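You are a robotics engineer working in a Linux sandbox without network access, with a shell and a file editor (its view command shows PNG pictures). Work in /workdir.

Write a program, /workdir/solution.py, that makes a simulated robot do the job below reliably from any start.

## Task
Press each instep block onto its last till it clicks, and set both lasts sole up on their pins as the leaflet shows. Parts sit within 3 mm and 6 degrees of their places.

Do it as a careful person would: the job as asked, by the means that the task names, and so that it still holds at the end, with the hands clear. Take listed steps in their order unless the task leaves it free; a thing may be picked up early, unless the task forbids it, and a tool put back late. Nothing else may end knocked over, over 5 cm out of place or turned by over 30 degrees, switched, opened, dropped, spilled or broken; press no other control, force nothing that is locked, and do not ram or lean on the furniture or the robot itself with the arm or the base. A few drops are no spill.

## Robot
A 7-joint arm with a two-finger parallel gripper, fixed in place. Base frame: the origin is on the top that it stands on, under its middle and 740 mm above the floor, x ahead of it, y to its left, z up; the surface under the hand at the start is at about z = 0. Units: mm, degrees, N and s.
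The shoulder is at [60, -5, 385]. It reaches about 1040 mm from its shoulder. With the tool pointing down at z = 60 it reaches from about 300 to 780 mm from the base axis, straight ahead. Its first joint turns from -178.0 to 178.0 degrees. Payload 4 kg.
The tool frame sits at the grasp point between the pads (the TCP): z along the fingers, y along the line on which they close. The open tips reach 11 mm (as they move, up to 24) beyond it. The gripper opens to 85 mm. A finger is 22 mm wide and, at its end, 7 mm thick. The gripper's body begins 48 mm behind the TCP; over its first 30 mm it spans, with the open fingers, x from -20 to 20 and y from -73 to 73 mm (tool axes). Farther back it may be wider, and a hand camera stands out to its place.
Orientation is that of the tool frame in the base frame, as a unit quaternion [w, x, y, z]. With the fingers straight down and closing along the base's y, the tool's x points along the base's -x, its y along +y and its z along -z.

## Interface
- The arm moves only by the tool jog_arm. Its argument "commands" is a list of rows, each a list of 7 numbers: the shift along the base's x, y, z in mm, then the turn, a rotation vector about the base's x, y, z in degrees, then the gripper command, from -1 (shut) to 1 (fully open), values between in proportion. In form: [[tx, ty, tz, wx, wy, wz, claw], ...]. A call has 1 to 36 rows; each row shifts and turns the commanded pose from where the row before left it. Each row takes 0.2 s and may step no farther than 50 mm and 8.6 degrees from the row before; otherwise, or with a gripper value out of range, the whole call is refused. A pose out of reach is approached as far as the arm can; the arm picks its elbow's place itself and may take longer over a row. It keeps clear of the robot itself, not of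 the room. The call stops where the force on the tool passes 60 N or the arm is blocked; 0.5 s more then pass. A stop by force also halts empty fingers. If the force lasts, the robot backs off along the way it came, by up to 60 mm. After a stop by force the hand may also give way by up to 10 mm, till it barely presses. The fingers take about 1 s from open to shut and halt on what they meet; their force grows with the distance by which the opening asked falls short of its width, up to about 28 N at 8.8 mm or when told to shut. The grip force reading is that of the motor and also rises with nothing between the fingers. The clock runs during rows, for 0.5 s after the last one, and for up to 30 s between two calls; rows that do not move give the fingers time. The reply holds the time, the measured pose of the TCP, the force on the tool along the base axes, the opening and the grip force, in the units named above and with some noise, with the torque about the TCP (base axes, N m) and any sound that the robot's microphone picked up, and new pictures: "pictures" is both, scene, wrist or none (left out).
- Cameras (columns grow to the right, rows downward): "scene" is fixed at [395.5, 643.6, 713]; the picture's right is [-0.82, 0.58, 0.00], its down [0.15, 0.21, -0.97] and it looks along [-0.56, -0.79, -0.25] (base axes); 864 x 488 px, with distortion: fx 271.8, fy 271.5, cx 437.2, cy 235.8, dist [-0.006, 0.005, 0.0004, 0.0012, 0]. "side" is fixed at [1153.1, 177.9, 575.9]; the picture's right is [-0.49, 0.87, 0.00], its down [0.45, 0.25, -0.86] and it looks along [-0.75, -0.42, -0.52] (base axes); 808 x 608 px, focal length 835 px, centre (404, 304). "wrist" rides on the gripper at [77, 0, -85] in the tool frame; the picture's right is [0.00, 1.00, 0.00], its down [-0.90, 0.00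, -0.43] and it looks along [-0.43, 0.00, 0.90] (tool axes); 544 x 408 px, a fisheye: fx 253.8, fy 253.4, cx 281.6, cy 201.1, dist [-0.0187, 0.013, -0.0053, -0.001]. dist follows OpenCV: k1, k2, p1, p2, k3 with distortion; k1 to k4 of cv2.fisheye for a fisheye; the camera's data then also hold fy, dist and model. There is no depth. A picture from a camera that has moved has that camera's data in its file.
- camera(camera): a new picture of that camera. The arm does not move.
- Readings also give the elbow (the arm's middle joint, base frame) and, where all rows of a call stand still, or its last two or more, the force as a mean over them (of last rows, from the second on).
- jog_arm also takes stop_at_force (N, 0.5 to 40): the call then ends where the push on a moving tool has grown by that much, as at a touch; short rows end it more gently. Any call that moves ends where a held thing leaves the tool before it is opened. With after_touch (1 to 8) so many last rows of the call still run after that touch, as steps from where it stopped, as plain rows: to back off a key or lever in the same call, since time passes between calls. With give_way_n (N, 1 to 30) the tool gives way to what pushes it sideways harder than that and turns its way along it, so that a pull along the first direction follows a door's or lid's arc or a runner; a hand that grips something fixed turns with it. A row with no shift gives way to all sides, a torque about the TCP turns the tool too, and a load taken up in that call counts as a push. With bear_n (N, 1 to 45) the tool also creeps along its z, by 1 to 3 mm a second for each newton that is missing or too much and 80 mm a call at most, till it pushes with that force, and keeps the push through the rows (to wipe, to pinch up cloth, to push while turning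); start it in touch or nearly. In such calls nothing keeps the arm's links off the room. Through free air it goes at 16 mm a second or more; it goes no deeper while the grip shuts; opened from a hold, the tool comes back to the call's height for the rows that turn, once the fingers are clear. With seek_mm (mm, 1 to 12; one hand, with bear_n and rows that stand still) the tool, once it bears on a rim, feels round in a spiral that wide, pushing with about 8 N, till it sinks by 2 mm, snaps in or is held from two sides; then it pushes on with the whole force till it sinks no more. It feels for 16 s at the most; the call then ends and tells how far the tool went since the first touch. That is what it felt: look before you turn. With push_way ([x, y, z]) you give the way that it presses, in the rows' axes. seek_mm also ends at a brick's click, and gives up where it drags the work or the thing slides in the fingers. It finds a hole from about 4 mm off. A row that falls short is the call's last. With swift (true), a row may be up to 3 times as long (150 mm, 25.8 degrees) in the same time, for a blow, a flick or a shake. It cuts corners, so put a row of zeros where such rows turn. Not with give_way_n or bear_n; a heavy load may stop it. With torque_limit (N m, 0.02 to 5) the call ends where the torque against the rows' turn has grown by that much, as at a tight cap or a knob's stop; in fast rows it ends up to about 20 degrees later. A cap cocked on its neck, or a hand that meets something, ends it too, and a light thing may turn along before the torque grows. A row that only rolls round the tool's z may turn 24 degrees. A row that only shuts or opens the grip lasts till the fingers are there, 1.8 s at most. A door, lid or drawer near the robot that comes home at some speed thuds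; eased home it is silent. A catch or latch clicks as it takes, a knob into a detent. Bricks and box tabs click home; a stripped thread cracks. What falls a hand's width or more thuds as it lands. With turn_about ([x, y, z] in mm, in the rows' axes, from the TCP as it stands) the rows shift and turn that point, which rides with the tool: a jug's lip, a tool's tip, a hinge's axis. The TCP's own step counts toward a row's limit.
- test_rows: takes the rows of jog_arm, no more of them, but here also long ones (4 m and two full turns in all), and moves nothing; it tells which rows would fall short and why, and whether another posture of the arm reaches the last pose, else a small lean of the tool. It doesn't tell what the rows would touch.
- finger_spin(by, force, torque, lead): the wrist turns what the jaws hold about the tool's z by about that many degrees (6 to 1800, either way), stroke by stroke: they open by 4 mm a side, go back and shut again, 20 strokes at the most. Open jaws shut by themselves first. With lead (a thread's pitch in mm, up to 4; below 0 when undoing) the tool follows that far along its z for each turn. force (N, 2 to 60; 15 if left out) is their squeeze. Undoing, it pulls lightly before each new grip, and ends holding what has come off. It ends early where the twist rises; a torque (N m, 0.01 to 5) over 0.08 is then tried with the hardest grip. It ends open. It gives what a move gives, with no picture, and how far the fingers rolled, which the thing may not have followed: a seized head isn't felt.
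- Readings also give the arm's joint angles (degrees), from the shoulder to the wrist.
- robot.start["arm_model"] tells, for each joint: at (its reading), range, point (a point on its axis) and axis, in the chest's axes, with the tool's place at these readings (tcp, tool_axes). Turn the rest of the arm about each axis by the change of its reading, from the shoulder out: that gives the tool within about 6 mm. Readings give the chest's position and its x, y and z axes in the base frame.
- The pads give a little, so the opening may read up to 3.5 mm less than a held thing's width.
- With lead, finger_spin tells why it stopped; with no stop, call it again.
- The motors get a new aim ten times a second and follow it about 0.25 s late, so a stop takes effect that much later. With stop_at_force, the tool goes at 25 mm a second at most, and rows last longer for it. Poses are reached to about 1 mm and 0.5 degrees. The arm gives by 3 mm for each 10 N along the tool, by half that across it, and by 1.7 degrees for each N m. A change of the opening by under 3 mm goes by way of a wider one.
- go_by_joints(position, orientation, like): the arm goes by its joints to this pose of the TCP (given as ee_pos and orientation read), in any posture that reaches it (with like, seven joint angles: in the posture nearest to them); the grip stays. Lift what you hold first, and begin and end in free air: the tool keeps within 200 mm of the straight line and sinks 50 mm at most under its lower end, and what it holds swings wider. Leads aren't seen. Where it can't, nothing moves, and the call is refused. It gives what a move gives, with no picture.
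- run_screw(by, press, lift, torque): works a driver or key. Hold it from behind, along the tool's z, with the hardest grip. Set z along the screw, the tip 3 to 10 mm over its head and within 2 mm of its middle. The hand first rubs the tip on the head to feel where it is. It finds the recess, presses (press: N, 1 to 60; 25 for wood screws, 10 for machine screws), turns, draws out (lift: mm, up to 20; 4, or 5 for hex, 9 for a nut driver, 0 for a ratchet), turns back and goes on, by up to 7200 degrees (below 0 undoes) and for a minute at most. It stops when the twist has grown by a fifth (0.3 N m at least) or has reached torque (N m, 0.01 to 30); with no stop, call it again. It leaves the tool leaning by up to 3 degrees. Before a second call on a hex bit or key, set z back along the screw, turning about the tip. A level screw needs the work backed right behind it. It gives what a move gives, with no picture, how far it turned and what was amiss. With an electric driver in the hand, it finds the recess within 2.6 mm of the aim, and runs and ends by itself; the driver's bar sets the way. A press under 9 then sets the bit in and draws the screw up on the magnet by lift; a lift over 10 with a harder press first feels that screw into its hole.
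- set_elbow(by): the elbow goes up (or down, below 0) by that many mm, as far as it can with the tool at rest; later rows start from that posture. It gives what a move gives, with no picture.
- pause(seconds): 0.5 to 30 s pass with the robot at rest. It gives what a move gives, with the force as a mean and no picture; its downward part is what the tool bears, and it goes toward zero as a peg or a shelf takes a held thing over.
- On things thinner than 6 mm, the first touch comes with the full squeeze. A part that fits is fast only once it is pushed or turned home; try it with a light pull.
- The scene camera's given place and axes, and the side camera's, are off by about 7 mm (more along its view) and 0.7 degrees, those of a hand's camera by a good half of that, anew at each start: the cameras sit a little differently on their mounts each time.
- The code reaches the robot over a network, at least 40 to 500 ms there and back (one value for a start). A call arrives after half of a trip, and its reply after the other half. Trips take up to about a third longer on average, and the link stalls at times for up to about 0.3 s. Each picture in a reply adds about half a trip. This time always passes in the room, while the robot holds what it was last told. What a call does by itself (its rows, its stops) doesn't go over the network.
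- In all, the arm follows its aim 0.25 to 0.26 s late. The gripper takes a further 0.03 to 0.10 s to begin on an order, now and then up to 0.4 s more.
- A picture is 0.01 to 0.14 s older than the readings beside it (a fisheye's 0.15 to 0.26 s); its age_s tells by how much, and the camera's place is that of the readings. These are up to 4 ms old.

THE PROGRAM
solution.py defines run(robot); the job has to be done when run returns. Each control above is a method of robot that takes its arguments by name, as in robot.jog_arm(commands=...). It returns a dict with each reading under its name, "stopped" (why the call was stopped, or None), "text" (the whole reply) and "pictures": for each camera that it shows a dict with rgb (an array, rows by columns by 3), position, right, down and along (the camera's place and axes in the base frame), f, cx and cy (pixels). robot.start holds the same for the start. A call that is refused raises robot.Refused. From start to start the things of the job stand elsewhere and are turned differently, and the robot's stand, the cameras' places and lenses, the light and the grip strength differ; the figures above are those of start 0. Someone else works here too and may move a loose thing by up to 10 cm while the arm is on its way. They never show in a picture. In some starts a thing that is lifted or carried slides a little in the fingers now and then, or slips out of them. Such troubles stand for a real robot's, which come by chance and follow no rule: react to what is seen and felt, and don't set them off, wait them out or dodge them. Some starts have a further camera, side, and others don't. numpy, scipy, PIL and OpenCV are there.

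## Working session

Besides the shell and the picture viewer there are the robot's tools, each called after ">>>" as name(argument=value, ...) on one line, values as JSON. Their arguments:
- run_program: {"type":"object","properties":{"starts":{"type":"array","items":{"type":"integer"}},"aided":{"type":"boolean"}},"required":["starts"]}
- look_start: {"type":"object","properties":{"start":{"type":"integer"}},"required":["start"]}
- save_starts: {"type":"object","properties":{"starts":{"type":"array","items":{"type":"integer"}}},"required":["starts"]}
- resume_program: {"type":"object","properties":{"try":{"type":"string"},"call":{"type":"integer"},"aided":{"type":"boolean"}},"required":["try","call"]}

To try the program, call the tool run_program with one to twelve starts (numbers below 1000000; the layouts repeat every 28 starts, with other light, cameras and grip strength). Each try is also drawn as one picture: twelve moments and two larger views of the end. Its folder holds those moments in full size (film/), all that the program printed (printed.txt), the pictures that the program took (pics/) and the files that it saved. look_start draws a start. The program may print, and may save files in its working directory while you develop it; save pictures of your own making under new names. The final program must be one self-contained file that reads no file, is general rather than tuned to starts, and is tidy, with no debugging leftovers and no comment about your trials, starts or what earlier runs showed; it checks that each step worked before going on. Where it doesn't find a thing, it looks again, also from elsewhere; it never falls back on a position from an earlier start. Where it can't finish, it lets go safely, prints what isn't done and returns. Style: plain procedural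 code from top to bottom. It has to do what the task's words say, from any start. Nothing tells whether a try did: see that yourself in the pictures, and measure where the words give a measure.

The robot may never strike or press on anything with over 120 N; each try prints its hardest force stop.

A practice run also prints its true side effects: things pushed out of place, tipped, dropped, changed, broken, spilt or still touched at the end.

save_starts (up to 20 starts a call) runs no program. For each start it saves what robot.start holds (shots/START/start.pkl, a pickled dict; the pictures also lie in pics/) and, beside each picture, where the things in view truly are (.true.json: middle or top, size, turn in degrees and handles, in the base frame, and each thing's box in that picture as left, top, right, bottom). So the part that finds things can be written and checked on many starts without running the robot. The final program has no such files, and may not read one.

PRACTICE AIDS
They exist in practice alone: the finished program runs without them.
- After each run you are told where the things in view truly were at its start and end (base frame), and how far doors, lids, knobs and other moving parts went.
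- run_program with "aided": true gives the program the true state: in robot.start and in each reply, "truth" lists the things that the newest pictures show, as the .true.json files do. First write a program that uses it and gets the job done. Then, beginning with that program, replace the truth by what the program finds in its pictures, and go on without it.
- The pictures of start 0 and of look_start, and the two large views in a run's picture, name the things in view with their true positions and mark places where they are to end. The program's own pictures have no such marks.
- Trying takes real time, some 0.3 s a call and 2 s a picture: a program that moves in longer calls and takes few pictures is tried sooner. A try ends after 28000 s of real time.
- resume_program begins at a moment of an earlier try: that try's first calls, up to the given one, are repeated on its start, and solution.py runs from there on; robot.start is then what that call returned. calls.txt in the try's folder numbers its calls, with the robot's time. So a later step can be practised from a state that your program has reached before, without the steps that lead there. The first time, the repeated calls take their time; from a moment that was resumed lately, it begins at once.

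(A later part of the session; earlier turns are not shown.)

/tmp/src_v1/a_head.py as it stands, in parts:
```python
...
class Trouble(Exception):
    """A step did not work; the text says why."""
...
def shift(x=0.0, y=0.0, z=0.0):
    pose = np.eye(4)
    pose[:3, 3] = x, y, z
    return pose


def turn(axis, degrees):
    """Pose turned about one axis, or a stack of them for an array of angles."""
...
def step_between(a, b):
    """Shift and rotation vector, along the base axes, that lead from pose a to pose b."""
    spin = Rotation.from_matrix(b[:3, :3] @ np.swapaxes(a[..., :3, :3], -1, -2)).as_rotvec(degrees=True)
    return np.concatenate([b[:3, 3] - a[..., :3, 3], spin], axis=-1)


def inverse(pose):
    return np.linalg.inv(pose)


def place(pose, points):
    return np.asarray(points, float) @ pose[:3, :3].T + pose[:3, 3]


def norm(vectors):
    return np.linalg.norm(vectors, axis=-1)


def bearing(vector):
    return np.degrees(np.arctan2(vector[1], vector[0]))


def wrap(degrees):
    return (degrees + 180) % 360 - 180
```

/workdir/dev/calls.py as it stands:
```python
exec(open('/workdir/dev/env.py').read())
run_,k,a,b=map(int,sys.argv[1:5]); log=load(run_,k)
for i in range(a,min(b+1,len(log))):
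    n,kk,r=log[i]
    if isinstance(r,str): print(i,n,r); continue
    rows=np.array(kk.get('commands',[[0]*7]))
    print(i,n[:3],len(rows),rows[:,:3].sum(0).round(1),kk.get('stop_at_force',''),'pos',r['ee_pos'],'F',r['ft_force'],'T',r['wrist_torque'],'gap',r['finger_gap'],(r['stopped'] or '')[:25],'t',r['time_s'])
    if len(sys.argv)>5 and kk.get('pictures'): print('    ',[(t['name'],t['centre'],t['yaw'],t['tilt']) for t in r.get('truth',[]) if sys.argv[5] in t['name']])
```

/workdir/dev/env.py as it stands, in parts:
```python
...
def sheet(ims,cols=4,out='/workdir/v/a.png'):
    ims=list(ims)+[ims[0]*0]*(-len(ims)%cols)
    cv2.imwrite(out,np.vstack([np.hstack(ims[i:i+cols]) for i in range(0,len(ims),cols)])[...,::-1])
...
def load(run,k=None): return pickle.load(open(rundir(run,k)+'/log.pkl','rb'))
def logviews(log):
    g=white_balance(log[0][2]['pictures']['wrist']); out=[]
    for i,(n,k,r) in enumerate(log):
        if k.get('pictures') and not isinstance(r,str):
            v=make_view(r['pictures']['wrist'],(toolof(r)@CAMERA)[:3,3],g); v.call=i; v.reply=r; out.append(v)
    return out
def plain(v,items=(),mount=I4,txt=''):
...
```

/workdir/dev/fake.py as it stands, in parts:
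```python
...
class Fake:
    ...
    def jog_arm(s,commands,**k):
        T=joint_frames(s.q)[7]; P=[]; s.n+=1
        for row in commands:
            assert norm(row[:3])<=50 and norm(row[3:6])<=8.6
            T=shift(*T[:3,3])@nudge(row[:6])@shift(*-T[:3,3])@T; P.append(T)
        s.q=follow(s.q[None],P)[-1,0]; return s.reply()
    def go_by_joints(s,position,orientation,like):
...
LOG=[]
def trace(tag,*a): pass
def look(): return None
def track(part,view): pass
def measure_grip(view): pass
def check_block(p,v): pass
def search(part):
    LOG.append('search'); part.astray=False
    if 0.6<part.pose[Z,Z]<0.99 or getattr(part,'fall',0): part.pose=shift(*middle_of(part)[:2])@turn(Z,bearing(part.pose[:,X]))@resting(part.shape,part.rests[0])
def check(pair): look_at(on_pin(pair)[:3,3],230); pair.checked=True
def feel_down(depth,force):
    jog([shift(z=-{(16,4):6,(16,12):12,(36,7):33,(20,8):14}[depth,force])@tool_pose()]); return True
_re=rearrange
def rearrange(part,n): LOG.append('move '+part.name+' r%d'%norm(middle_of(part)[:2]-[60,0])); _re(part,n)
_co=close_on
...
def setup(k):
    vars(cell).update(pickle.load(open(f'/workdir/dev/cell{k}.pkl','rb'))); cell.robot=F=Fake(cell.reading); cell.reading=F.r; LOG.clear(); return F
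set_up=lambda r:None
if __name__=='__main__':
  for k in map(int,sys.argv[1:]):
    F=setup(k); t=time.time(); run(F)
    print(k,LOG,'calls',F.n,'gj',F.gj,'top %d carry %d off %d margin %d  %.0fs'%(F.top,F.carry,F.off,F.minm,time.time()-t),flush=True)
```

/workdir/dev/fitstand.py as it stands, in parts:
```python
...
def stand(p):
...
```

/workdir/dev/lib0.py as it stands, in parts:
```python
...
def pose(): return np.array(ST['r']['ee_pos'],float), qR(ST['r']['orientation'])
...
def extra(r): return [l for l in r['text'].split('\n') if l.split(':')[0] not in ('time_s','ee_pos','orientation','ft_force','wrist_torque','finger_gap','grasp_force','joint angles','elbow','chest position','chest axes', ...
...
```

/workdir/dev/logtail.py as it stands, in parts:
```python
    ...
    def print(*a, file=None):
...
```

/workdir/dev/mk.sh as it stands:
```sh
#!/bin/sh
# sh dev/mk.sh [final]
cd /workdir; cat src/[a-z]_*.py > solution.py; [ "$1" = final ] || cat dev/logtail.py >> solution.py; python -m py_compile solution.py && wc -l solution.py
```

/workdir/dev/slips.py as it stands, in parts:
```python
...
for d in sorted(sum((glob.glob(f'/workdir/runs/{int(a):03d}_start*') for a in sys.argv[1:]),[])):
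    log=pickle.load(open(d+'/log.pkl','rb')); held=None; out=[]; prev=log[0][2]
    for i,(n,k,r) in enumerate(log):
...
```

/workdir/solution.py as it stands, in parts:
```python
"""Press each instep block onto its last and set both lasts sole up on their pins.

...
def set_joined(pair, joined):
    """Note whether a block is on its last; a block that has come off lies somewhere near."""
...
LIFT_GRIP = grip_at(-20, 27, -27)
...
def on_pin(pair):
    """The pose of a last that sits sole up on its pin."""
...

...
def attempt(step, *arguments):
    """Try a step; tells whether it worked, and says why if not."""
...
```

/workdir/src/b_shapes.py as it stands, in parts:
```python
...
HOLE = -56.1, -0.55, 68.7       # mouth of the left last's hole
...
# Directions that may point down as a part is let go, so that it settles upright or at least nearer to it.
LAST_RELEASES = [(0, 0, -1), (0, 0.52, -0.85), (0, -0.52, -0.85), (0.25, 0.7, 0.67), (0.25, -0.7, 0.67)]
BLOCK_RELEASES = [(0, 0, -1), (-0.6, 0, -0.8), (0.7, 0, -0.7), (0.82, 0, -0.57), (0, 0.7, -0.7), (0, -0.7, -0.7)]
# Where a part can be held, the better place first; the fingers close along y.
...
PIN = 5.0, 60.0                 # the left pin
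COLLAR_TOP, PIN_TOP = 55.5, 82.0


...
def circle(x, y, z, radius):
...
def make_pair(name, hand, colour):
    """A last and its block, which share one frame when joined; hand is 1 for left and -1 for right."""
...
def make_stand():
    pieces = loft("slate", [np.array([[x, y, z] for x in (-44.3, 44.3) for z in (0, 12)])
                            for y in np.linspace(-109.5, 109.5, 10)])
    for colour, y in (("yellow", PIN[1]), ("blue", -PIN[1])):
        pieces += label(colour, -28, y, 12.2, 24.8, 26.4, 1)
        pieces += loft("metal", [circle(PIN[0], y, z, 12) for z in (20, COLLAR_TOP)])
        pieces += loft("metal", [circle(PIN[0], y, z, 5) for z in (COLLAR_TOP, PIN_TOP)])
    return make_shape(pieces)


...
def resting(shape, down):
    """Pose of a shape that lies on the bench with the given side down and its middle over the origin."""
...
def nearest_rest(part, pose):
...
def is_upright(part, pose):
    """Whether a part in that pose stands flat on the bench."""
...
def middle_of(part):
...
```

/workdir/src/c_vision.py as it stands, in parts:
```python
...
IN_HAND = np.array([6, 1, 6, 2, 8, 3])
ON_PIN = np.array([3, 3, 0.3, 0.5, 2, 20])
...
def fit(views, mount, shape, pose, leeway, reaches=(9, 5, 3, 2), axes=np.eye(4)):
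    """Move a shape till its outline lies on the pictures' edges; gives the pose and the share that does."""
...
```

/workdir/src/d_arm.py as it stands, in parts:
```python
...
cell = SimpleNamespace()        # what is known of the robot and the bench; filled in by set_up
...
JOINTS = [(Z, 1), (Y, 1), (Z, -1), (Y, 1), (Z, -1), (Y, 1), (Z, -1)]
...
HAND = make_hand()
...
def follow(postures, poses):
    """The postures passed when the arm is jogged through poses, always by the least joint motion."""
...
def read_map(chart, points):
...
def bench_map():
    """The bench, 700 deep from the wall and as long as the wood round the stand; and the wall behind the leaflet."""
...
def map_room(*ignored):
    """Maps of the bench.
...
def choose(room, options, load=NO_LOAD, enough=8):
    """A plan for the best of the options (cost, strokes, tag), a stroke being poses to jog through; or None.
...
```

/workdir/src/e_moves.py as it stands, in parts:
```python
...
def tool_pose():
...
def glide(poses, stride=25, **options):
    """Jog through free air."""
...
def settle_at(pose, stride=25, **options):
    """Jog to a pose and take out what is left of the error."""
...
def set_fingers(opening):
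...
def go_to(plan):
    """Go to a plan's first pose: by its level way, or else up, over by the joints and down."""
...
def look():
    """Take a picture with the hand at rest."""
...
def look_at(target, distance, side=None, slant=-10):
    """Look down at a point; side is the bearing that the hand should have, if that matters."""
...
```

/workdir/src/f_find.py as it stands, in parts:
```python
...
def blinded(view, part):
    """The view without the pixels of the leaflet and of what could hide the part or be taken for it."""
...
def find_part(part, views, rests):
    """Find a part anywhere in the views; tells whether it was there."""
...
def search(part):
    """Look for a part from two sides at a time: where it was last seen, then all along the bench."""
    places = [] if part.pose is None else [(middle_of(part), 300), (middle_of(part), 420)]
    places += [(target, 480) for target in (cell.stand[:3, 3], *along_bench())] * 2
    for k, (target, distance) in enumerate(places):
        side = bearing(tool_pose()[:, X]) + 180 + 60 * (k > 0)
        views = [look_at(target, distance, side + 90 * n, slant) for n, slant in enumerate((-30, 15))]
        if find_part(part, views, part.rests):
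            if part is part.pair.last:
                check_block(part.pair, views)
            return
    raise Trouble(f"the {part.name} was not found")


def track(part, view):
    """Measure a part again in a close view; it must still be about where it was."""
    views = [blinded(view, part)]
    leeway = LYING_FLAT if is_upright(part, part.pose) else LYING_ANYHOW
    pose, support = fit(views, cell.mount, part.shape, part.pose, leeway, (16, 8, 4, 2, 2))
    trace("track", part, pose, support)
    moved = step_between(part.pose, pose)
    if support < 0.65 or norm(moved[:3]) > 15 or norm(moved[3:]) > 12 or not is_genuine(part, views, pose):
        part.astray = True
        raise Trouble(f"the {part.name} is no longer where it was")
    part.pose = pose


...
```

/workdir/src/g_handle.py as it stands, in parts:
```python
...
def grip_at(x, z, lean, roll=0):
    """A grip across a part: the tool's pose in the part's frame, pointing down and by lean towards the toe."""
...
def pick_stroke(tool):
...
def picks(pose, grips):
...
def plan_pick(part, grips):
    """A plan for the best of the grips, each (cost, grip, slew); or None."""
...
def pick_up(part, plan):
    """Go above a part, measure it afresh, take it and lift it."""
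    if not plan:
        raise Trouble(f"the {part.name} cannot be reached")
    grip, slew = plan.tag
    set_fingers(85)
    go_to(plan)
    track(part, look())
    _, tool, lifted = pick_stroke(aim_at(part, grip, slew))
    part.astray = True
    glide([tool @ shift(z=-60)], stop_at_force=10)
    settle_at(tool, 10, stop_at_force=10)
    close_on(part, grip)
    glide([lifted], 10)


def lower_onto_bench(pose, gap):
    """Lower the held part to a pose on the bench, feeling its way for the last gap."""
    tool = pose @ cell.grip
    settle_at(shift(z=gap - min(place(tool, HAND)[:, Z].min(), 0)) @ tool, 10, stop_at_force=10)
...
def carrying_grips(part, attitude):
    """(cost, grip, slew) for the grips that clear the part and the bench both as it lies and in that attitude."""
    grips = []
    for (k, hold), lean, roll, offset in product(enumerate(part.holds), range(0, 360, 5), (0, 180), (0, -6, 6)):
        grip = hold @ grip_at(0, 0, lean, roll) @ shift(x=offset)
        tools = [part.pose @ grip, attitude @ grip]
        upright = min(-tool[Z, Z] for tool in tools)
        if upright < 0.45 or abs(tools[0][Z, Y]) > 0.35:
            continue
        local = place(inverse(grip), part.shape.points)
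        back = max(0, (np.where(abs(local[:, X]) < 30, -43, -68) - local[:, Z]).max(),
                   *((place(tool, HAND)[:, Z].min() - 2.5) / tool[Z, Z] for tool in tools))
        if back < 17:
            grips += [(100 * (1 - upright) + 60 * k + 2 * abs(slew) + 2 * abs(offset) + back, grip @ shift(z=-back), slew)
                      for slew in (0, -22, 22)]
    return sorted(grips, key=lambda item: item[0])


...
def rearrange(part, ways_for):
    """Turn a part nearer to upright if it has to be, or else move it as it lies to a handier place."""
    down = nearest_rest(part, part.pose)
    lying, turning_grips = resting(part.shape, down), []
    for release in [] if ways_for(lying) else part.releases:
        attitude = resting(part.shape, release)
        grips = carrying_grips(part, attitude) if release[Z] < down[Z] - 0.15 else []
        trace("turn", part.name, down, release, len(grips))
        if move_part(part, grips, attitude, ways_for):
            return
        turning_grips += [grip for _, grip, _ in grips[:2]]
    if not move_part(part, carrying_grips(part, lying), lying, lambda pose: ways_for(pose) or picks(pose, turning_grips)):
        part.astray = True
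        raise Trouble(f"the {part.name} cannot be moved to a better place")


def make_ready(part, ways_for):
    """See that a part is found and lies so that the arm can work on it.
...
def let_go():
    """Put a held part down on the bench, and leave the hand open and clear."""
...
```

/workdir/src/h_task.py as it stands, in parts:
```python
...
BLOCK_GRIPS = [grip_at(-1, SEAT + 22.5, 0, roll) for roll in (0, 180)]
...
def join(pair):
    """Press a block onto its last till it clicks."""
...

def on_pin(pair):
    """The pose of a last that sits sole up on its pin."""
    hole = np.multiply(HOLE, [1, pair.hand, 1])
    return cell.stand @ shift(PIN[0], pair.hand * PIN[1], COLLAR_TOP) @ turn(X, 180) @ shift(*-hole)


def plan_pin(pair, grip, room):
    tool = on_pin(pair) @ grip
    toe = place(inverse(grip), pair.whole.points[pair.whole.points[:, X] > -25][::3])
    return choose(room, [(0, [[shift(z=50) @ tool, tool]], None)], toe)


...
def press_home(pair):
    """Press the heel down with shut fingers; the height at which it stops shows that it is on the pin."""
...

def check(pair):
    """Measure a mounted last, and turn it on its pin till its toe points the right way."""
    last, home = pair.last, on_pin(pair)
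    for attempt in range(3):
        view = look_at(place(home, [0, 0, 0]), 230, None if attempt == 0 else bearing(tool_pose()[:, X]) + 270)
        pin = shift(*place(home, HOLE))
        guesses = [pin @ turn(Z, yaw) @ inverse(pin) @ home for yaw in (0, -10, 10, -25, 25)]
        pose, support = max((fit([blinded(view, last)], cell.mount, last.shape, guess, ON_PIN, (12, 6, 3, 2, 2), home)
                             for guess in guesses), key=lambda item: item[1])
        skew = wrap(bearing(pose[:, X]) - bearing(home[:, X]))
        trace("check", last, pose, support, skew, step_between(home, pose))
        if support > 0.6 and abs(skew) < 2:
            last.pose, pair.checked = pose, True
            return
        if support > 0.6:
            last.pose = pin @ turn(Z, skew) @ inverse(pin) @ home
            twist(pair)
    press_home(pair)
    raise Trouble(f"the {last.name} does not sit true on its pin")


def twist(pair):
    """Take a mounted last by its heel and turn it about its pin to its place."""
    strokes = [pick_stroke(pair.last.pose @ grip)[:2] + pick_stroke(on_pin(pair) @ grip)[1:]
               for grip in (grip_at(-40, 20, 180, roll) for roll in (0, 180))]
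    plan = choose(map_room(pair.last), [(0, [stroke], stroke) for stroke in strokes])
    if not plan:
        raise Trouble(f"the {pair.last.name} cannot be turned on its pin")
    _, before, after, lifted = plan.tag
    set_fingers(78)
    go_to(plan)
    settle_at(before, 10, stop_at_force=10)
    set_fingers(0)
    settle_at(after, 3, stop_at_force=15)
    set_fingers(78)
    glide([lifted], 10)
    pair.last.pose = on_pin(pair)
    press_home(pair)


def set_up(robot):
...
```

```bash
cd /workdir && python - <<'E'
def sub(path,old,new):
    s=open(path).read(); assert s.count(old)==1,(path,old,s.count(old)); open(path,'w').write(s.replace(old,new))
sub('src/b_shapes.py',"[(0, 0, -1), (0, 0.52, -0.85), (0, -0.52, -0.85), (0.25, 0.7, 0.67), (0.25, -0.7, 0.67)]","[(0, 0.52, -0.85), (0, -0.52, -0.85), (0.33, 0.52, 0.79), (0.33, -0.52, 0.79)]")
sub('src/b_shapes.py',"[(0, 0, -1), (-0.6, 0, -0.8), (0.7, 0, -0.7), (0.82, 0, -0.57), (0, 0.7, -0.7), (0, -0.7, -0.7)]","[(-0.6, 0, -0.8), (0.82, 0, -0.57), (0, 0.7, -0.7), (0, -0.7, -0.7)]")
sub('src/g_handle.py',"down[Z] - 0.15","down[Z] - 0.1")
f='dev/fake.py'
sub(f,"def measure_grip(view): pass","def measure_grip(view): return True")
sub(f,"{(16,4):6,","{(18,4):6,")
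sub(f,"def trace(tag,*a): pass","def trace(tag,*a):\n    if tag=='level': LOG.append('L%d/%d'%a)\n    if tag=='BY JOINTS': LOG.append('JOINTS')")
sub(f,"if 0.6<part.pose[Z,Z]<0.99 or getattr(part,'fall',0):","if -0.85<part.pose[Z,Z]<-0.7: part.pose=shift(*middle_of(part)[:2])@turn(Z,bearing(part.pose[:,X]))@resting(part.shape,part.rests[1])\n    if 0.5<part.pose[Z,Z]<0.99:")
sub(f,"LOG.append('move '+part.name+' r%d'%norm(middle_of(part)[:2]-[60,0]))","LOG.append('move '+part.name[:-4]+'r%d'%norm(middle_of(part)[:2]-[60,0]))")
sub(f,"cell.reading=F.r; LOG.clear(); return F","""cell.reading=F.r; LOG.clear()
    old=cell.parts; cell.pairs=[make_pair("left", 1, "yellow"), make_pair("right", -1, "blue")]; cell.parts=[part for pair in cell.pairs for part in (pair.last, pair.block)]
    for a,b in zip(cell.parts,old): a.pose,a.astray=b.pose,False
    return F""")
sub(f,"print(k,LOG,","print(k,' '.join(LOG),")
sub(f,"        s.q=follow(s.q[None],P)[-1,0]; return","""        if cell.held: p=np.array(P)[:,:3,3]; s.carry+=norm(np.diff(p,axis=0)).sum(); s.off+=(norm(np.diff(p,axis=0))*~read_map(bench_map()[0],p[1:])).sum()
        s.q=follow(s.q[None],P)[-1,0]; return""")
E
cat > dev/fk.sh <<'E'
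#!/bin/bash
# fk.sh script starts...   (two processes)
s=$1; shift; a=(); b=(); i=0; for k in "$@"; do if (( i++ % 2 )); then b+=($k); else a+=($k); fi; done
export OMP_NUM_THREADS=1; python $s ${a[@]} > /tmp/a.txt 2>&1 & python $s ${b[@]} > /tmp/b.txt 2>&1; wait; cat /tmp/a.txt /tmp/b.txt
E
chmod +x dev/fk.sh; dev/fk.sh dev/fake.py 0 1 2 3 4 5 6 7 8 9 10 11 12 13
```

```text
0 L26/129 L40/185 L25/109 -153 L31/168 L25/109 -153 L32/168 calls 88 gj 16 top 0 carry 2791 off 0 margin 11  17s
2 move yellow br226 L9/58 L39/129 L36/129 L25/109 -153 L42/168 L45/181 -153 L36/210 calls 105 gj 19 top 0 carry 3911 off 0 margin 8  23s
4 move left r326 L33/61 L39/134 L28/129 L20/109 -153 L36/168 L25/109 -153 L27/168 calls 101 gj 17 top 0 carry 3051 off 0 margin 17  23s
6 move left r801 L46/160 L36/129 L11/129 L38/109 -153 L42/168 L28/109 -153 L36/168 calls 109 gj 22 top 0 carry 3554 off 0 margin 6  26s
join: the blue block cannot be moved to a better place
join: the blue block cannot be moved to a better place
join: the blue block cannot be moved to a better place
join: the blue block cannot be moved to a better place
join: the blue block cannot be moved to a better place
join: the blue block cannot be moved to a better place
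join: the blue block cannot be moved to a better place
join: the blue block cannot be moved to a better place
join: the blue block cannot be moved to a better place
join: the blue block cannot be moved to a better place
join: the blue block cannot be moved to a better place
join: the blue block cannot be moved to a better place
join: the blue block cannot be moved to a better place
join: the blue block cannot be moved to a better place
join: the blue block cannot be moved to a better place
join: the blue block cannot be moved to a better place
join: the blue block cannot be moved to a better place
join: the blue block cannot be moved to a better place
join: the blue block cannot be moved to a better place
join: the blue block cannot be moved to a better place
Not done: the blue block is not on the right last.
Not done: the right last does not sit true on its pin.
8 L19/129 move right r269 L14/62 move blue br804 search move blue br804 search move blue br804 search move blue br804 search move blue br804 search move blue br804 search move blue br804 search move blue br804 search move blue br804 search move blue br804 search move blue br804 search move blue br804 search move blue br804 search move blue br804 search move blue br804 search move blue br804 search move blue br804 search move blue br804 search move blue br804 search move blue br804 L29/109 -153 L29/168 calls 81 gj 13 top 0 carry 1430 off 0 margin 13  21s
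10 move left r654 L13/61 move yellow br252 L23/58 L40/148 move right r256 L32/223 L33/181 L21/109 -153 L29/168 L57/181 -153 L36/210 calls 133 gj 27 top 0 carry 4766 off 0 margin 7  25s
12 L24/129 move right r265 L21/60 L46/181 L22/109 -153 L42/168 L22/109 -153 L33/207 calls 110 gj 25 top 0 carry 3307 off 0 margin 10  19s
1 move yellow br263 L11/58 L37/148 L28/129 L22/109 -153 L29/168 L42/181 -153 L35/210 calls 102 gj 17 top 0 carry 3453 off 0 margin 10  20s
3 move left r760 L21/60 move yellow br271 L23/58 L37/181 L32/129 L25/109 -153 L30/168 L28/109 -153 L34/168 calls 120 gj 25 top 0 carry 3640 off 0 margin 11  25s
5 move yellow br241 L18/58 L49/129 move right r275 L24/154 L35/129 L34/109 -153 L30/168 L24/109 -153 L31/174 calls 121 gj 23 top 0 carry 3922 off 0 margin 8  30s
7 L35/134 move right r368 L25/89 move blue br798 L11/59 L38/129 L33/109 -153 L43/168 L20/109 -153 L35/168 calls 119 gj 23 top 0 carry 3349 off 0 margin 14  24s
9 L31/148 L23/129 L24/109 -153 L31/168 L29/109 -153 L34/168 calls 90 gj 16 top 0 carry 2950 off 0 margin 11  13s
11 L30/181 move blue br766 JOINTS L26/134 L46/219 -153 L39/168 move right r399 L18/177 L19/109 -153 L32/168 calls 111 gj 19 top 59 carry 4127 off 0 margin 10  25s
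13 L41/153 move right r340 L26/86 move blue br758 L23/58 L50/129 L32/109 -153 JOINTS L19/109 -153 L35/168 calls 122 gj 27 top 168 carry 3590 off 0 margin 11  22s
```

```bash
cd /workdir && python - <<'E'
def sub(path,old,new):
    s=open(path).read(); assert s.count(old)==1,(path,old,s.count(old)); open(path,'w').write(s.replace(old,new))
sub('src/g_handle.py','if back < 17:','if back < 23:')
sub('src/g_handle.py','2 * abs(offset) + back,','2 * abs(offset) + back ** 2 / 15,')
E
cat > dev/res.sh <<'E'
#!/bin/sh
# res.sh RUN START CALL [extra.py]: build a solution that takes up the state of that try at that call
cd /workdir; sh dev/mk.sh >/dev/null
cat >> solution.py <<F
RUN, START, CALL = $1, $2, $3
F
cat dev/restail.py $4 >> solution.py; python -m py_compile solution.py
E
cat > dev/restail.py <<'E'
import pickle, glob
_set_up = set_up
def set_up(robot):
    log = pickle.load(open(glob.glob(f"/workdir/runs/{RUN:03d}_start{START}")[0] + "/log.pkl", "rb"))
    _set_up(SimpleNamespace(start=log[0][2])); cell.robot, cell.reading = robot, robot.start
    old = pickle.load(open(f"/workdir/dev/cell{START}.pkl", "rb"))
    for key in ("stand", "leaflet", "mount", "wood"): setattr(cell, key, old[key])
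    seen = {}
    for n, k, r in log[:CALL + 1]:
        if not isinstance(r, str): seen.update({t["name"]: t for t in r.get("truth") or []})
    for pair in cell.pairs:
        a, b = (seen[p.name.replace("block", "instep block")] for p in (pair.last, pair.block))
        for p, t in ((pair.last, a), (pair.block, b)):
            p.pose = shift(*t["centre"][:2]) @ turn(Z, t["yaw"] + 90) @ resting(p.shape, p.rests[0]); p.astray = t["tilt"] > 3
        if norm(np.subtract(a["centre"], b["centre"])) < 23: set_joined(pair, True)
        if a["centre"][2] > 80: pair.mounted = True; pair.last.pose = on_pin(pair); pair.last.astray = False
def survey(): pass
E
cat > /tmp/x.py <<'E'
def _run(robot):
    set_up(robot); part=cell.pairs[0].last
    for _ in range(3):
        if attempt(lambda: make_ready(part, lambda pose: [[pick_stroke(pose@LIFT_GRIP)]] if is_upright(part,pose) else [])): break
        let_go()
E
sh dev/res.sh 25 4 579 /tmp/x.py; grep -n "STEP\|track\|mount:" runs/025_start4/trace.txt | sed -n '45,75p' | cut -c1-150
```

```text
120:  497 track left last 0.85 [232. 254.  35.] err [-0.   0.   0.3] yaw 0.1 tilt 0.0/0
127:mount: the left last slipped out of the fingers
128:  523 STEP let_go
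129:  525 STEP mount yellow
131:  540 track left last 0.85 [254. 379.  24.] err [-0.7  1.3  1.4] yaw 179.5 tilt 156.0/156
134:mount: the left last slipped out of the fingers
135:  549 STEP let_go
136:  551 STEP mount yellow
138:  561 track left last 0.92 [339. 189.  26.] err [-1.4  0.5 -0.4] yaw -176.7 tilt 105.8/105
144:  593 track left last 0.88 [305. 270.  25.] err [-1.   0.8 -0.6] yaw -176.3 tilt 106.4/105
150:  623 track left last 0.92 [266. 302.  27.] err [-0.4 -0.1  0.7] yaw -177.0 tilt 103.3/105
156:  652 track left last 0.87 [304. 264.  27.] err [ 0.5 -0.5  0.7] yaw -177.1 tilt 102.7/105
161:mount: the left last could not be stood upright within reach
162:  674 STEP let_go
163:  676 STEP mount yellow
165:  690 track left last 0.85 [301. 274.  26.] err [ 0.2 -0.2  0.5] yaw -177.1 tilt 102.7/105
171:  725 track left last 0.86 [312. 264.  26.] err [-0.6 -0.4  0.5] yaw -177.6 tilt 102.6/105
177:  762 track left last 0.88 [302. 266.  26.] err [ 0.2 -0.3  0.4] yaw -177.2 tilt 102.8/105
181:mount: the left last slipped out of the fingers
182:  771 STEP let_go
183:  772 STEP check blue
```

```bash
cd /workdir && cat > /tmp/x.py <<'E'
def _run(robot):
    set_up(robot); part=cell.pairs[0].last
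    cell.claw=-1; cell.held=part; cell.grip=LIFT_GRIP
    pose=shift(560,-130,0)@turn(Z,bearing(part.pose[:,X]))@resting(part.shape,(0,.95,-.3))
    tool=pose@cell.grip
    glide([shift(z=130-tool[2,3])@tool]); glide([shift(z=8-place(tool,HAND)[:,2].min())@tool],10)
    cell.held=None; set_fingers(85); glide([shift(z=20)@tool_pose()@shift(z=-90)],8); part.pose=pose; part.astray=True
    search(part); trace("lies",part,part.pose,0)
    rearrange(part, lambda pose: [[pick_stroke(pose@LIFT_GRIP)]] if is_upright(part,pose) else [])
    search(part); trace("lies",part,part.pose,0)
E
sh dev/res.sh 21 0 87 /tmp/x.py; cat > dev/tr.sh <<'E'
#!/bin/sh
# last run's trace, short
cd /workdir; d=${1:-$(ls -d runs/*/ | tail -1)}; grep -v "cand" $d/trace.txt | sed 's/stopped in row \([0-9]*\): the force.*tool got/force@\1/; s/; the commanded pose is now the measured one//' | cut -c1-${2:-165}
E
```

```text
(no output)
```

>>> resume_program(try="021_start0", call=87, aided=true)

```text
start 0: the program ran to its end; ended at 290 s after 38 calls; force stops 0; side effects: none; picture: runs/026_start0/film.png
truly, at the start (base frame, mm): left last middle [606.0, -241.0, 34.0], turned 42.0 degrees; right last middle [76.0, -513.0, 34.0], turned 45.0 degrees; yellow instep block middle [346.0, -360.0, 16.0], turned -105.0 degrees; blue instep block middle [747.0, -210.0, 16.0], turned -176.0 degrees
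truly, at the end (base frame, mm): left last middle [610.0, -98.0, 34.0], turned 91.0 degrees; right last middle [77.0, -515.0, 34.0], turned 45.0 degrees; yellow instep block middle [603.0, -99.0, 53.0], turned 91.0 degrees; blue instep block middle [73.0, -510.0, 53.0], turned 45.0 degrees; last leaflet middle [431.0, -528.0, 133.0], turned 179.0 degrees
calls 38 pics 6 cpu 8 sim 289.4
```

```bash
cd /workdir && sh dev/tr.sh
```

```text
   11 lies left last 0.00 [ 510. -148.   27.] err [-1.3  0.2  0.4] yaw 171.9 tilt 103.9/104
   11 turn left last (0, 0.97, 0.23) (0, 0.52, -0.85) 222
   15 track left last 0.95 [ 510. -148.   27.] err [-0.6  0.2  0.3] yaw 172.1 tilt 102.6/104
   20 gap 69.2
   21 level 19 88.36
   23 grip left last 0.75 [ 604. -117.   80.] err [-0.4 -0.5  0.6] yaw -0.2 tilt 32.0/33 [-0.72 -0.42 -0.7   0.4   0.64 -0.66] 9
   28 -- jog_arm force@6 [] 69.2
   28 touch 1.12
   38 lies left last 0.00 [608. -98.  35.] err [-1.4 -0.1  0.3] yaw 0.0 tilt 0.0/0
calls 38 pics 6 cpu 8 sim 289.4
```

```bash
cd /workdir && cat > /tmp/x.py <<'E'
def _run(robot):
    set_up(robot); part=cell.pairs[0].block
    cell.claw=-1; cell.held=part; cell.grip=BLOCK_GRIPS[0] if abs(wrap(bearing(tool_pose()[:,X])-bearing(part.pose[:,X])))>90 else BLOCK_GRIPS[1]
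    ways=lambda pose: picks(pose,BLOCK_GRIPS) if is_upright(part,pose) else []
    for down in [(0,1,0.1),(1,0,.25),(-1,0,0),(0,-1,0.1),(-1,0,.35)]:
        if not cell.held: pick_up(part,plan_pick(part,[(0,g,0) for g in BLOCK_GRIPS]))
        tools=[shift(560,-60,50)@turn(Z,y)@resting(part.shape,down)@cell.grip for y in range(0,360,30)]
        tools=[shift(z=max(0,8-place(t,HAND)[:,2].min()))@t for t in tools]
        plan=choose(map_room(),[(0,[[t]],None) for t in tools]); go_to(plan)
        cell.held=None; set_fingers(85); glide([tool_pose()@shift(z=-70)],15); part.pose=shift(560,-60)@resting(part.shape,part.rests[0]); part.astray=True
        trace("=====",down)
        if not attempt(lambda: make_ready(part,ways)): let_go()
_s=search
def search(part): _s(part); trace("lies",part,part.pose,0,nearest_rest(part,part.pose))
E
sh dev/res.sh 21 0 35 /tmp/x.py; python dev/calls.py 21 0 33 36
```

```text
33 jog 10 [ -0.   -0.2 -70.3] 10 pos [339.4, -358.6, 22.9] F [0.3, 0.9, -0.6] T [0.03, 0.02, -0.04] gap 85.3  t 83.9
34 jog 7 [0. 0. 0.]  pos [339.6, -358.9, 22.9] F [-0.1, -0.1, -0.1] T [-0.02, -0.01, 0.01] gap 48.2  t 87.0
35 jog 10 [-0.   0.3 79.6]  pos [339.7, -358.3, 102.5] F [-0.5, 0.9, -0.2] T [-0.01, 0.0, -0.02] gap 47.7  t 89.7
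36 go_ 1 [0 0 0]  pos [512.4, -362.4, 120.6] F [0.7, -0.3, -1.0] T [-0.02, 0.01, -0.03] gap 47.7  t 93.4
```

>>> resume_program(try="021_start0", call=35, aided=true)

```text
start 0: the program ran to its end; ended at 89 s after 0 calls; force stops 0; side effects: last left block is still touched; picture: runs/027_start0/film.png
truly, at the start (base frame, mm): left last middle [606.0, -241.0, 34.0], turned 42.0 degrees; right last middle [76.0, -513.0, 34.0], turned 45.0 degrees; yellow instep block middle [346.0, -360.0, 16.0], turned -105.0 degrees; blue instep block middle [747.0, -210.0, 16.0], turned -176.0 degrees
truly, at the end (base frame, mm): left last middle [606.0, -241.0, 34.0], turned 42.0 degrees; right last middle [76.0, -513.0, 34.0], turned 45.0 degrees; yellow instep block middle [347.0, -360.0, 96.0], turned -105.0 degrees; blue instep block middle [747.0, -210.0, 16.0], turned -176.0 degrees; last leaflet middle [431.0, -528.0, 133.0], turned 179.0 degrees
Traceback (most recent call last):
  File "solution.py", line 1527, in run
    try: _run(Proxy())
         ~~~~^^^^^^^^^
  File "solution.py", line 1559, in _run
    plan=choose(map_room(),[(0,[[t]],None) for t in tools]); go_to(plan)
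                                                             ~~~~~^^^^^^
  File "solution.py", line 858, in go_to
    if plan.way is not None:
       ^^^^^^^^
AttributeError: 'NoneType' object has no attribute 'way'

calls 0 pics 0 cpu 0 sim 88.7
```

```bash
cd /workdir && sh dev/tr.sh | grep -v "level\|force@\|turn.* 0$"
```

```text
Traceback (most recent call last):
  File "solution.py", line 1527, in run
    try: _run(Proxy())
         ~~~~^^^^^^^^^
  File "solution.py", line 1559, in _run
    plan=choose(map_room(),[(0,[[t]],None) for t in tools]); go_to(plan)
                                                             ~~~~~^^^^^^
  File "solution.py", line 858, in go_to
    if plan.way is not None:
       ^^^^^^^^
AttributeError: 'NoneType' object has no attribute 'way'

calls 0 pics 0 cpu 0 sim 88.7
```

```bash
cd /workdir && python - <<'E'
s=open('/tmp/x.py').read()
s=s.replace("[(0,1,0.1),(1,0,.25),(-1,0,0),(0,-1,0.1),(-1,0,.35)]","[(0,1,-0.1),(1,0,.05),(-1,0,-.1),(0,-1,-0.1),(-1,0,.1)]")
s=s.replace("shift(560,-60,50)@turn(Z,y)@resting(part.shape,down)@cell.grip for y in range(0,360,30)]","shift(x,-60,50)@turn(Z,y)@resting(part.shape,down)@cell.grip for y in range(0,360,20) for x in (560,680)]")
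s=s.replace("max(0,8-place","max(0,20-place").replace("; go_to(plan)","\n        if not plan: print('no plan',down); continue\n        go_to(plan)").replace("part.pose=shift(560,-60)@","part.pose=shift(*plan.pose[:2,3])@")
open('/tmp/x.py','w').write(s)
E
sh dev/res.sh 21 0 35 /tmp/x.py
```

```text
(no output)
```

>>> resume_program(try="021_start0", call=35, aided=true)

```text
start 0: the program ran to its end; ended at 439 s after 130 calls; force stops 0; side effects: none; picture: runs/028_start0/film.png
truly, at the start (base frame, mm): left last middle [606.0, -241.0, 34.0], turned 42.0 degrees; right last middle [76.0, -513.0, 34.0], turned 45.0 degrees; yellow instep block middle [346.0, -360.0, 16.0], turned -105.0 degrees; blue instep block middle [747.0, -210.0, 16.0], turned -176.0 degrees
truly, at the end (base frame, mm): left last middle [599.0, -258.0, 34.0], turned 58.0 degrees; right last middle [76.0, -513.0, 34.0], turned 45.0 degrees; yellow instep block middle [599.0, 67.0, 4.0], turned -125.0 degrees; blue instep block middle [745.0, -216.0, 16.0], turned 176.0 degrees
<lambda>: the yellow block is no longer where it was
calls 130 pics 19 cpu 27 sim 438.5
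```

```bash
cd /workdir && sh dev/tr.sh | grep -v "level\|force@\|turn.* 0$"
```

```text
    4 ===== (0, 1, -0.1)
    4 STEP <lambda>
   12 lies yellow block 0.00 [642. -84.  16.] err [-1.  -0.4 -0.2] yaw -0.5 tilt 0.0/0 (0, 0, -1)
   16 track yellow block 0.93 [642. -84.  16.] err [-1.2 -0.3 -0.2] yaw -0.5 tilt 0.0/0
   21 gap 47.6
   25 ===== (1, 0, 0.05)
   25 STEP <lambda>
   36 lies yellow block 0.00 [ 755. -151.    3.] err [-0.6 -0.1 -0.6] yaw -180.0 tilt 154.1/153 (0.44, 0, 0.9)
   36 turn yellow block (0.44, 0, 0.9) (0.82, 0, -0.57) 60
   39 track yellow block 0.84 [ 756. -151.    4.] err [-0.4  0.1  0.5] yaw -179.8 tilt 153.4/153
   44 gap 55.1
   48 grip yellow block 0.21 [463. -81.  67.] err [ -4.2 -10.9   2.4] yaw 0.5 tilt 57.8/57 [ -6.69   1.45 -12.86   2.19  -2.36  -0.44] 9
   50 touch 4.97
   58 lies yellow block 0.00 [465. -59.  16.] err [-0.3 -0.1 -0.2] yaw -0.3 tilt 0.0/0 (0, 0, -1)
   62 track yellow block 0.99 [465. -58.  16.] err [-0.1  0.5 -0.2] yaw -0.4 tilt 0.0/0
   66 gap 48.0
   71 ===== (-1, 0, -0.1)
   71 STEP <lambda>
   78 lies yellow block 0.00 [701.  15.  16.] err [-1.   0.1 -0.2] yaw 0.4 tilt 0.0/0 (0, 0, -1)
   82 track yellow block 1.00 [701.  15.  16.] err [-0.6 -0.  -0.2] yaw 0.2 tilt 0.0/0
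   86 gap 48.2
   90 ===== (0, -1, -0.1)
   90 STEP <lambda>
  102 lies yellow block 0.00 [601. -93.  16.] err [-1.  -0.1 -0.2] yaw -0.3 tilt 0.0/0 (0, 0, -1)
  107 track yellow block 0.93 [601. -93.  16.] err [-1.2 -0.2 -0.2] yaw -0.4 tilt 0.0/0
  110 gap 48.1
  113 -- jog_arm None ['heard: thud'] 85.0
  114 ===== (-1, 0, 0.1)
  114 STEP <lambda>
  122 lies yellow block 0.00 [598.  67.   3.] err [-0.7 -0.1 -0.5] yaw -179.9 tilt 153.6/153 (0.44, 0, 0.9)
  122 turn yellow block (0.44, 0, 0.9) (0.82, 0, -0.57) 60
  129 track yellow block 0.58 [600.  65.   5.] err [ 0.6 -1.8  1.5] yaw -178.6 tilt 153.7/153
<lambda>: the yellow block is no longer where it was
calls 130 pics 19 cpu 27 sim 438.5
```

```bash
cd /workdir && cat > dev/t.py <<'E'
exec(open('/workdir/dev/env.py').read())
log=load(28); last={}
for i,(n,k,r) in enumerate(log):
    if isinstance(r,str): continue
    if norm(r['ft_force'])>2.5: print(i,n,r['ee_pos'],r['ft_force'])
    for t in r.get('truth') or []:
        if 'yellow' not in t['name'] and last.get(t['name'])!=t['centre']: print(i,t['name'],t['centre'],t['yaw']); last[t['name']]=t['centre']
l0=load(21); log[0]=l0[0]
V={v.call:v for v in logviews(log)}
sheet([plain(V[c]) for c in (39,48,129,122)],2)
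E
python dev/t.py; python dev/calls.py 28 0 39 50 yellow
```

```text
0 left last [606.0, -241.0, 34.0] 42.0
0 right last [76.0, -513.0, 34.0] 45.0
0 blue instep block [747.0, -210.0, 16.0] -176.0
0 last leaflet [431.0, -528.0, 133.0] 179.0
24 blue instep block [747.0, -212.0, 16.0] -180.0
44 jog_arm [745.9, -141.0, 25.6] [0.8, -0.1, 2.6]
44 blue instep block [745.0, -215.0, 16.0] 177.0
45 blue instep block [745.0, -216.0, 16.0] 176.0
71 left last [599.0, -258.0, 34.0] 58.0
93 sealed talc tin [755.0, -595.0, 60.0] -168.0
39 jog 2 [0. 0. 0.]  pos [713.5, -77.0, 85.7] F [0.4, 0.1, 0.6] T [0.0, 0.01, 0.03] gap 85.3  t 189.2
     [('yellow instep block', [756.0, -151.0, 4.0], 49.0, 153)]
40 jog 4 [ 12.1 -24.3 -21.1] 10 pos [724.5, -101.8, 66.2] F [-0.1, -0.4, -0.7] T [-0.03, -0.05, -0.01] gap 85.3  t 191.9
41 jog 9 [ 21.6 -39.4 -41.4] 10 pos [746.7, -141.7, 23.7] F [0.7, 0.5, 0.4] T [0.01, 0.03, -0.02] gap 85.3  t 195.4
42 jog 3 [-0.6  0.5  1.1]  pos [746.4, -140.1, 24.8] F [0.1, 0.0, -0.2] T [0.02, 0.0, -0.03] gap 85.3  t 196.7
43 jog 3 [-0.3 -1.1 -0. ]  pos [745.9, -141.0, 24.7] F [0.3, -0.6, 0.1] T [0.0, 0.02, -0.03] gap 85.3  t 198.0
44 jog 7 [0. 0. 0.]  pos [745.9, -141.0, 25.6] F [0.8, -0.1, 2.6] T [-0.05, -0.07, -0.03] gap 55.1  t 200.7
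45 jog 6 [ 0.2 -0.2 34.2]  pos [746.7, -141.7, 58.7] F [-0.8, -0.8, 0.0] T [0.0, -0.02, 0.01] gap 53.6  t 202.6
46 jog 36 [-266.5   91.4   18.9]  pos [480.3, -50.4, 78.4] F [-0.3, 0.7, 0.2] T [0.01, 0.02, -0.03] gap 53.6  t 212.1
47 jog 5 [0.  0.  0.6]  pos [480.1, -49.4, 77.5] F [0.5, -0.3, 0.4] T [-0.01, 0.03, 0.0] gap 53.6  t 213.8
48 jog 2 [0. 0. 0.]  pos [480.2, -49.4, 77.6] F [0.1, 0.2, -0.8] T [0.0, -0.01, -0.02] gap 53.6  t 214.9
     [('yellow instep block', [467.0, -70.0, 65.0], 150.0, 57)]
49 jog 3 [ 0.  -0.9  0.5] 10 pos [480.3, -50.8, 78.6] F [-0.5, -0.8, -0.5] T [0.0, 0.0, 0.0] gap 53.6  t 216.5
50 jog 36 [  0.    0.  -70.2] 4 pos [480.0, -50.3, 48.1] F [0.3, 0.0, 0.0] T [-0.02, 0.02, 0.0] gap 53.6 stopped in row 18: the fo t 220.9
```

View /workdir/v/a.png

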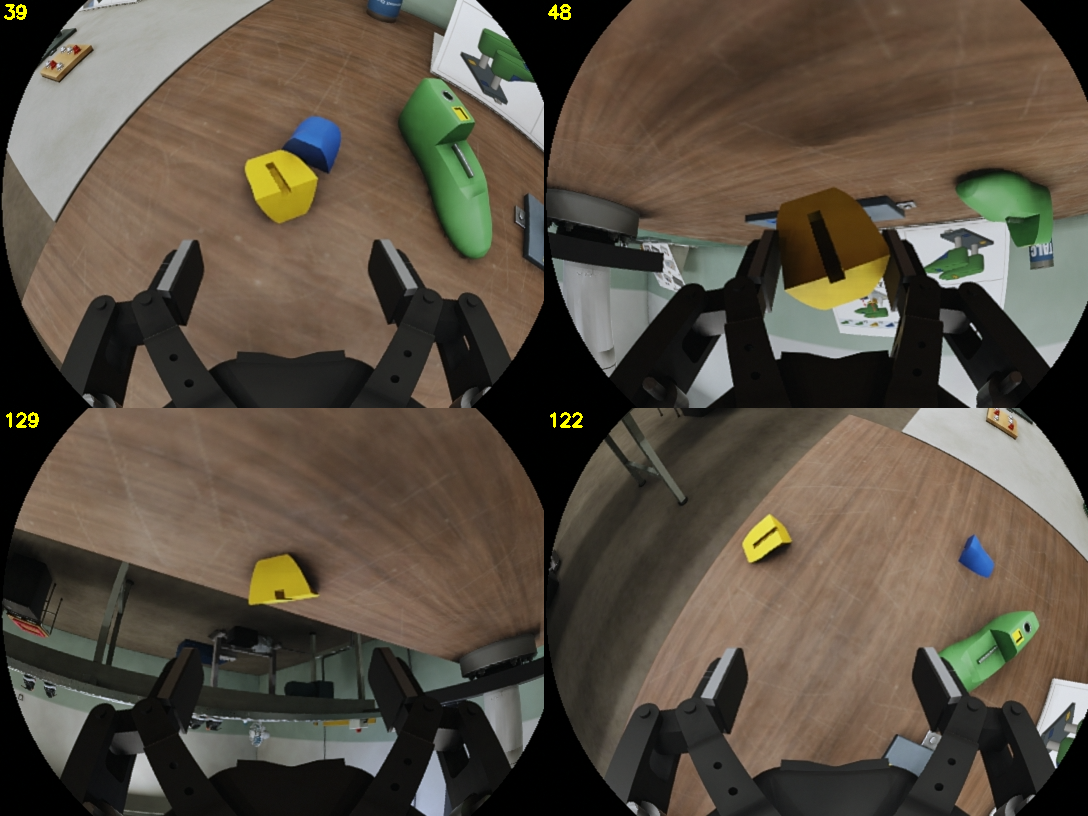

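```bash
cd /workdir && python - <<'E'
def sub(path,old,new):
    s=open(path).read(); assert s.count(old)==1,(path,old,s.count(old)); open(path,'w').write(s.replace(old,new))
def cut(path,a,b,new):
    s=open(path).read(); i=s.index(a); j=s.index(b,i) if b else len(s); open(path,'w').write(s[:i]+new+s[j:])
p='src/f_find.py'
sub(p,"if support < 0.65 or norm","if support < 0.45 or norm")
cut(p,'def measure_grip',None,'''def measure_grip(view, *other_guesses):
    """Measure how the held part really sits in the fingers; tells whether that could be seen."""
    part, tool = cell.held, tool_pose()
    slides = [shift(x, 0, z) @ turn(Y, tilt) for x, z, tilt in product((-7, 7), (-5, 9), (-14, 14))]
    fits = []
    for grip in [cell.grip, *other_guesses, *(cell.grip @ slide for slide in slides)]:
        fits.append(fit([view], cell.mount, part.shape, tool @ inverse(grip), IN_HAND, (16, 8, 4, 3, 2), tool))
        if fits[-1][1] > 0.75:
            break
    pose, support = max(fits, key=lambda item: item[1])
    trace("grip", part, pose, support, step_between(cell.grip, inverse(pose) @ tool), len(fits))
    if support > 0.4:
        cell.grip = inverse(pose) @ tool
    return support > 0.4


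''')
sub(p,'''def search(part):''','''def on_pin(pair, skew=0, sag=0):
    """The pose of a last on its pin, turned by skew from its place and with its toe hanging down by sag."""
    hole = np.multiply(HOLE, [1, pair.hand, 1])
    rim = cell.stand @ shift(PIN[0], pair.hand * PIN[1], COLLAR_TOP) @ turn(Z, skew) @ shift(x=COLLAR)
    return rim @ turn(Y, sag) @ shift(x=-COLLAR) @ turn(X, 180) @ shift(*-hole)


def skew_on_pin(pair, views):
    """By how much a last on its pin is turned from its place; None if it is not seen there."""
    views = [blinded(view, pair.last) for view in views]
    fits = []
    for skew in (0, -10, 10, -22, 22, -35, 35, -50, 50):
        guess = on_pin(pair, skew, SAG)
        fits.append(fit(views, cell.mount, pair.last.shape, guess, ON_PIN, (12, 6, 3, 2, 2), guess))
        if fits[-1][1] > 0.75:
            break
    pose, support = max(fits, key=lambda item: item[1])
    skew = wrap(bearing(pose[:, X]) - bearing(cell.stand[:, X]))
    trace("check", pair.last, pose, support, skew, step_between(on_pin(pair, skew, SAG), pose))
    return skew if support > 0.6 and norm(step_between(on_pin(pair, skew, SAG), pose)[:3]) < 6 else None


def search(part):''')
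sub(p,'''        if find_part(part, views, part.rests):
''','''        if part is part.pair.last and part.pair.joined and skew_on_pin(part.pair, views) is not None:
            part.pose, part.astray, part.pair.mounted = on_pin(part.pair), False, True
            raise Trouble(f"the {part.name} has dropped onto its pin")
        if find_part(part, views, part.rests):
''')
sub('src/b_shapes.py','COLLAR_TOP, PIN_TOP = 55.5, 82.0\n','COLLAR, COLLAR_TOP, PIN_TOP = 12.0, 55.5, 82.0      # the radius and height of a pin\'s collar, and its own height\nSAG = 4                         # the play of the pin lets the toe of a last hang down\n')
sub('src/b_shapes.py','circle(PIN[0], y, z, 12)','circle(PIN[0], y, z, COLLAR)')
p='src/g_handle.py'
sub(p,'''    glide([lifted], 10)


def lower_onto''','''    glide([lifted], 10)
    if slew:
        measure_grip(look(), inverse(part.pose) @ tool)


def lower_onto''')
p='src/h_task.py'
cut(p,'def on_pin','def plan_pin','')
cut(p,'def check(pair)','def set_up','''def check(pair):
    """Measure a mounted last, and turn it on its pin till its toe points the right way."""
    side = None
    for _ in range(4):
        skew = skew_on_pin(pair, [look_at(on_pin(pair)[:3, 3], 230, side)])
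        if skew is None:
            side = bearing(tool_pose()[:, X]) + 270
        elif abs(skew) > 1.5:
            twist(pair, skew)
        else:
            if not pair.pressed:
                press_home(pair)
                continue
            pair.checked = True
            return
    if skew is None:
        pair.mounted, pair.last.astray = False, True
    raise Trouble(f"the {pair.last.name} does not sit true on its pin")


def twist(pair, skew):
    """Take a mounted last by its heel and turn it about its pin to its place."""
    pair.last.pose = on_pin(pair, skew)
    strokes = [pick_stroke(on_pin(pair, skew, SAG) @ grip)[:2] + [on_pin(pair, 0, SAG) @ grip @ shift(z=z) for z in (0, -80)]
               for grip in (grip_at(-45, 15, 180 + lean, roll) for lean in (0, -25, 25) for roll in (0, 180))]
    plan = choose(map_room(pair.last), [(20 * (k > 1), [stroke], stroke) for k, stroke in enumerate(strokes)])
    if not plan:
        raise Trouble(f"the {pair.last.name} cannot be turned on its pin")
    _, before, after, lifted = plan.tag
    set_fingers(78)
    go_to(plan)
    disturb(pair)
    settle_at(before, 10, stop_at_force=10)
    set_fingers(0)
    settle_at(after, 3, stop_at_force=15)
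    set_fingers(78)
    glide([lifted], 10)
    pair.last.pose = on_pin(pair)


''')
E
grep -n "pressed\|disturb\|checked" src/*.py; sed -n '/^def mount/,/^def check/p' src/h_task.py
```

```text
src/b_shapes.py:81:                           joined=False, mounted=False, checked=False, failures=0)
src/h_task.py:166:            if not pair.pressed:
src/h_task.py:169:            pair.checked = True
src/h_task.py:187:    disturb(pair)
src/h_task.py:225:        waiting = [pair for pair in cell.pairs if not pair.checked and pair.failures < 20]
src/h_task.py:236:        if not pair.checked:
def mount(pair):
    """Set a last sole up on its pin."""
    last = pair.last
    if last.astray:
        search(last)
    room = map_room(last)
    grips = [grip for grip in PIN_GRIPS if plan_pin(pair, grip, room)]
    if not grips:
        raise Trouble(f"the pin of the {last.name} cannot be reached")

    def grips_for(pose):
        return [LIFT_GRIP] if is_upright(last, pose) else grips if pose[Z, Z] < -0.8 else []

    make_ready(last, lambda pose: picks(pose, grips_for(pose)))
    pick_up(last, plan_pick(last, [(0, grip, 0) for grip in grips_for(last.pose)]))
    if last.pose[Z, Z] > 0:
        turn_over(last, grips)
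    for ahead, aside in ((0, 0), (0, 0), (2, 0), (-2, 0), (0, 2), (0, -2)):
        plan = plan_pin(pair, cell.grip, map_room())
        if not plan:
            raise Trouble(f"the {last.name} cannot be brought to its pin")
        go_to(plan)
        require_grip(look())
        home = on_pin(pair) @ shift(ahead, aside) @ cell.grip
        settle_at(shift(z=33) @ home, 10)
        feel_down(36, 7)
        trace("pin", tool_pose()[Z, 3] - home[Z, 3], cell.reading["ft_force"], cell.reading["wrist_torque"])
        if tool_pose()[Z, 3] < home[Z, 3] + 7:
            break
        glide([shift(z=50) @ home], 8)
    else:
        raise Trouble(f"the {last.name} did not go onto its pin")
    cell.held, last.pose, pair.mounted = None, on_pin(pair), True
    set_fingers(75)
    glide([tool_pose() @ shift(z=-90)], 10)
    press_home(pair)


def press_home(pair):
    """Press the heel down with shut fingers; the height at which it stops shows that it is on the pin."""
    heel, options = place(on_pin(pair), [HOLE[X], 0, 0]), []
    for yaw, lean in product(range(0, 360, 30), (0, -15, 15, -30, 30)):
        tool = shift(*heel) @ turn(Z, yaw) @ DOWN @ turn(Y, lean) @ shift(11 * np.sign(lean), 0, -24)
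        options.append((3 * abs(lean), [[shift(z=45) @ tool, shift(z=-4) @ tool]], tool))
    plan = choose(map_room(pair.last), options)
    if not plan:
        raise Trouble(f"the heel of the {pair.last.name} cannot be reached")
    tool = plan.tag
    go_to(plan)
    set_fingers(0)
    settle_at(shift(z=14) @ tool, 10, stop_at_force=8)
    feel_down(20, 8)
    height = tool_pose()[Z, 3] - tool[Z, 3]
    trace("press", height, cell.reading["ft_force"])
    glide([shift(z=45) @ tool], 10)
    set_fingers(85)
    if height < -4:
        pair.mounted, pair.last.astray = False, True
    if abs(height) > 2.5:
        raise Trouble(f"the {pair.last.name} is not down on its pin")


def check(pair):
```

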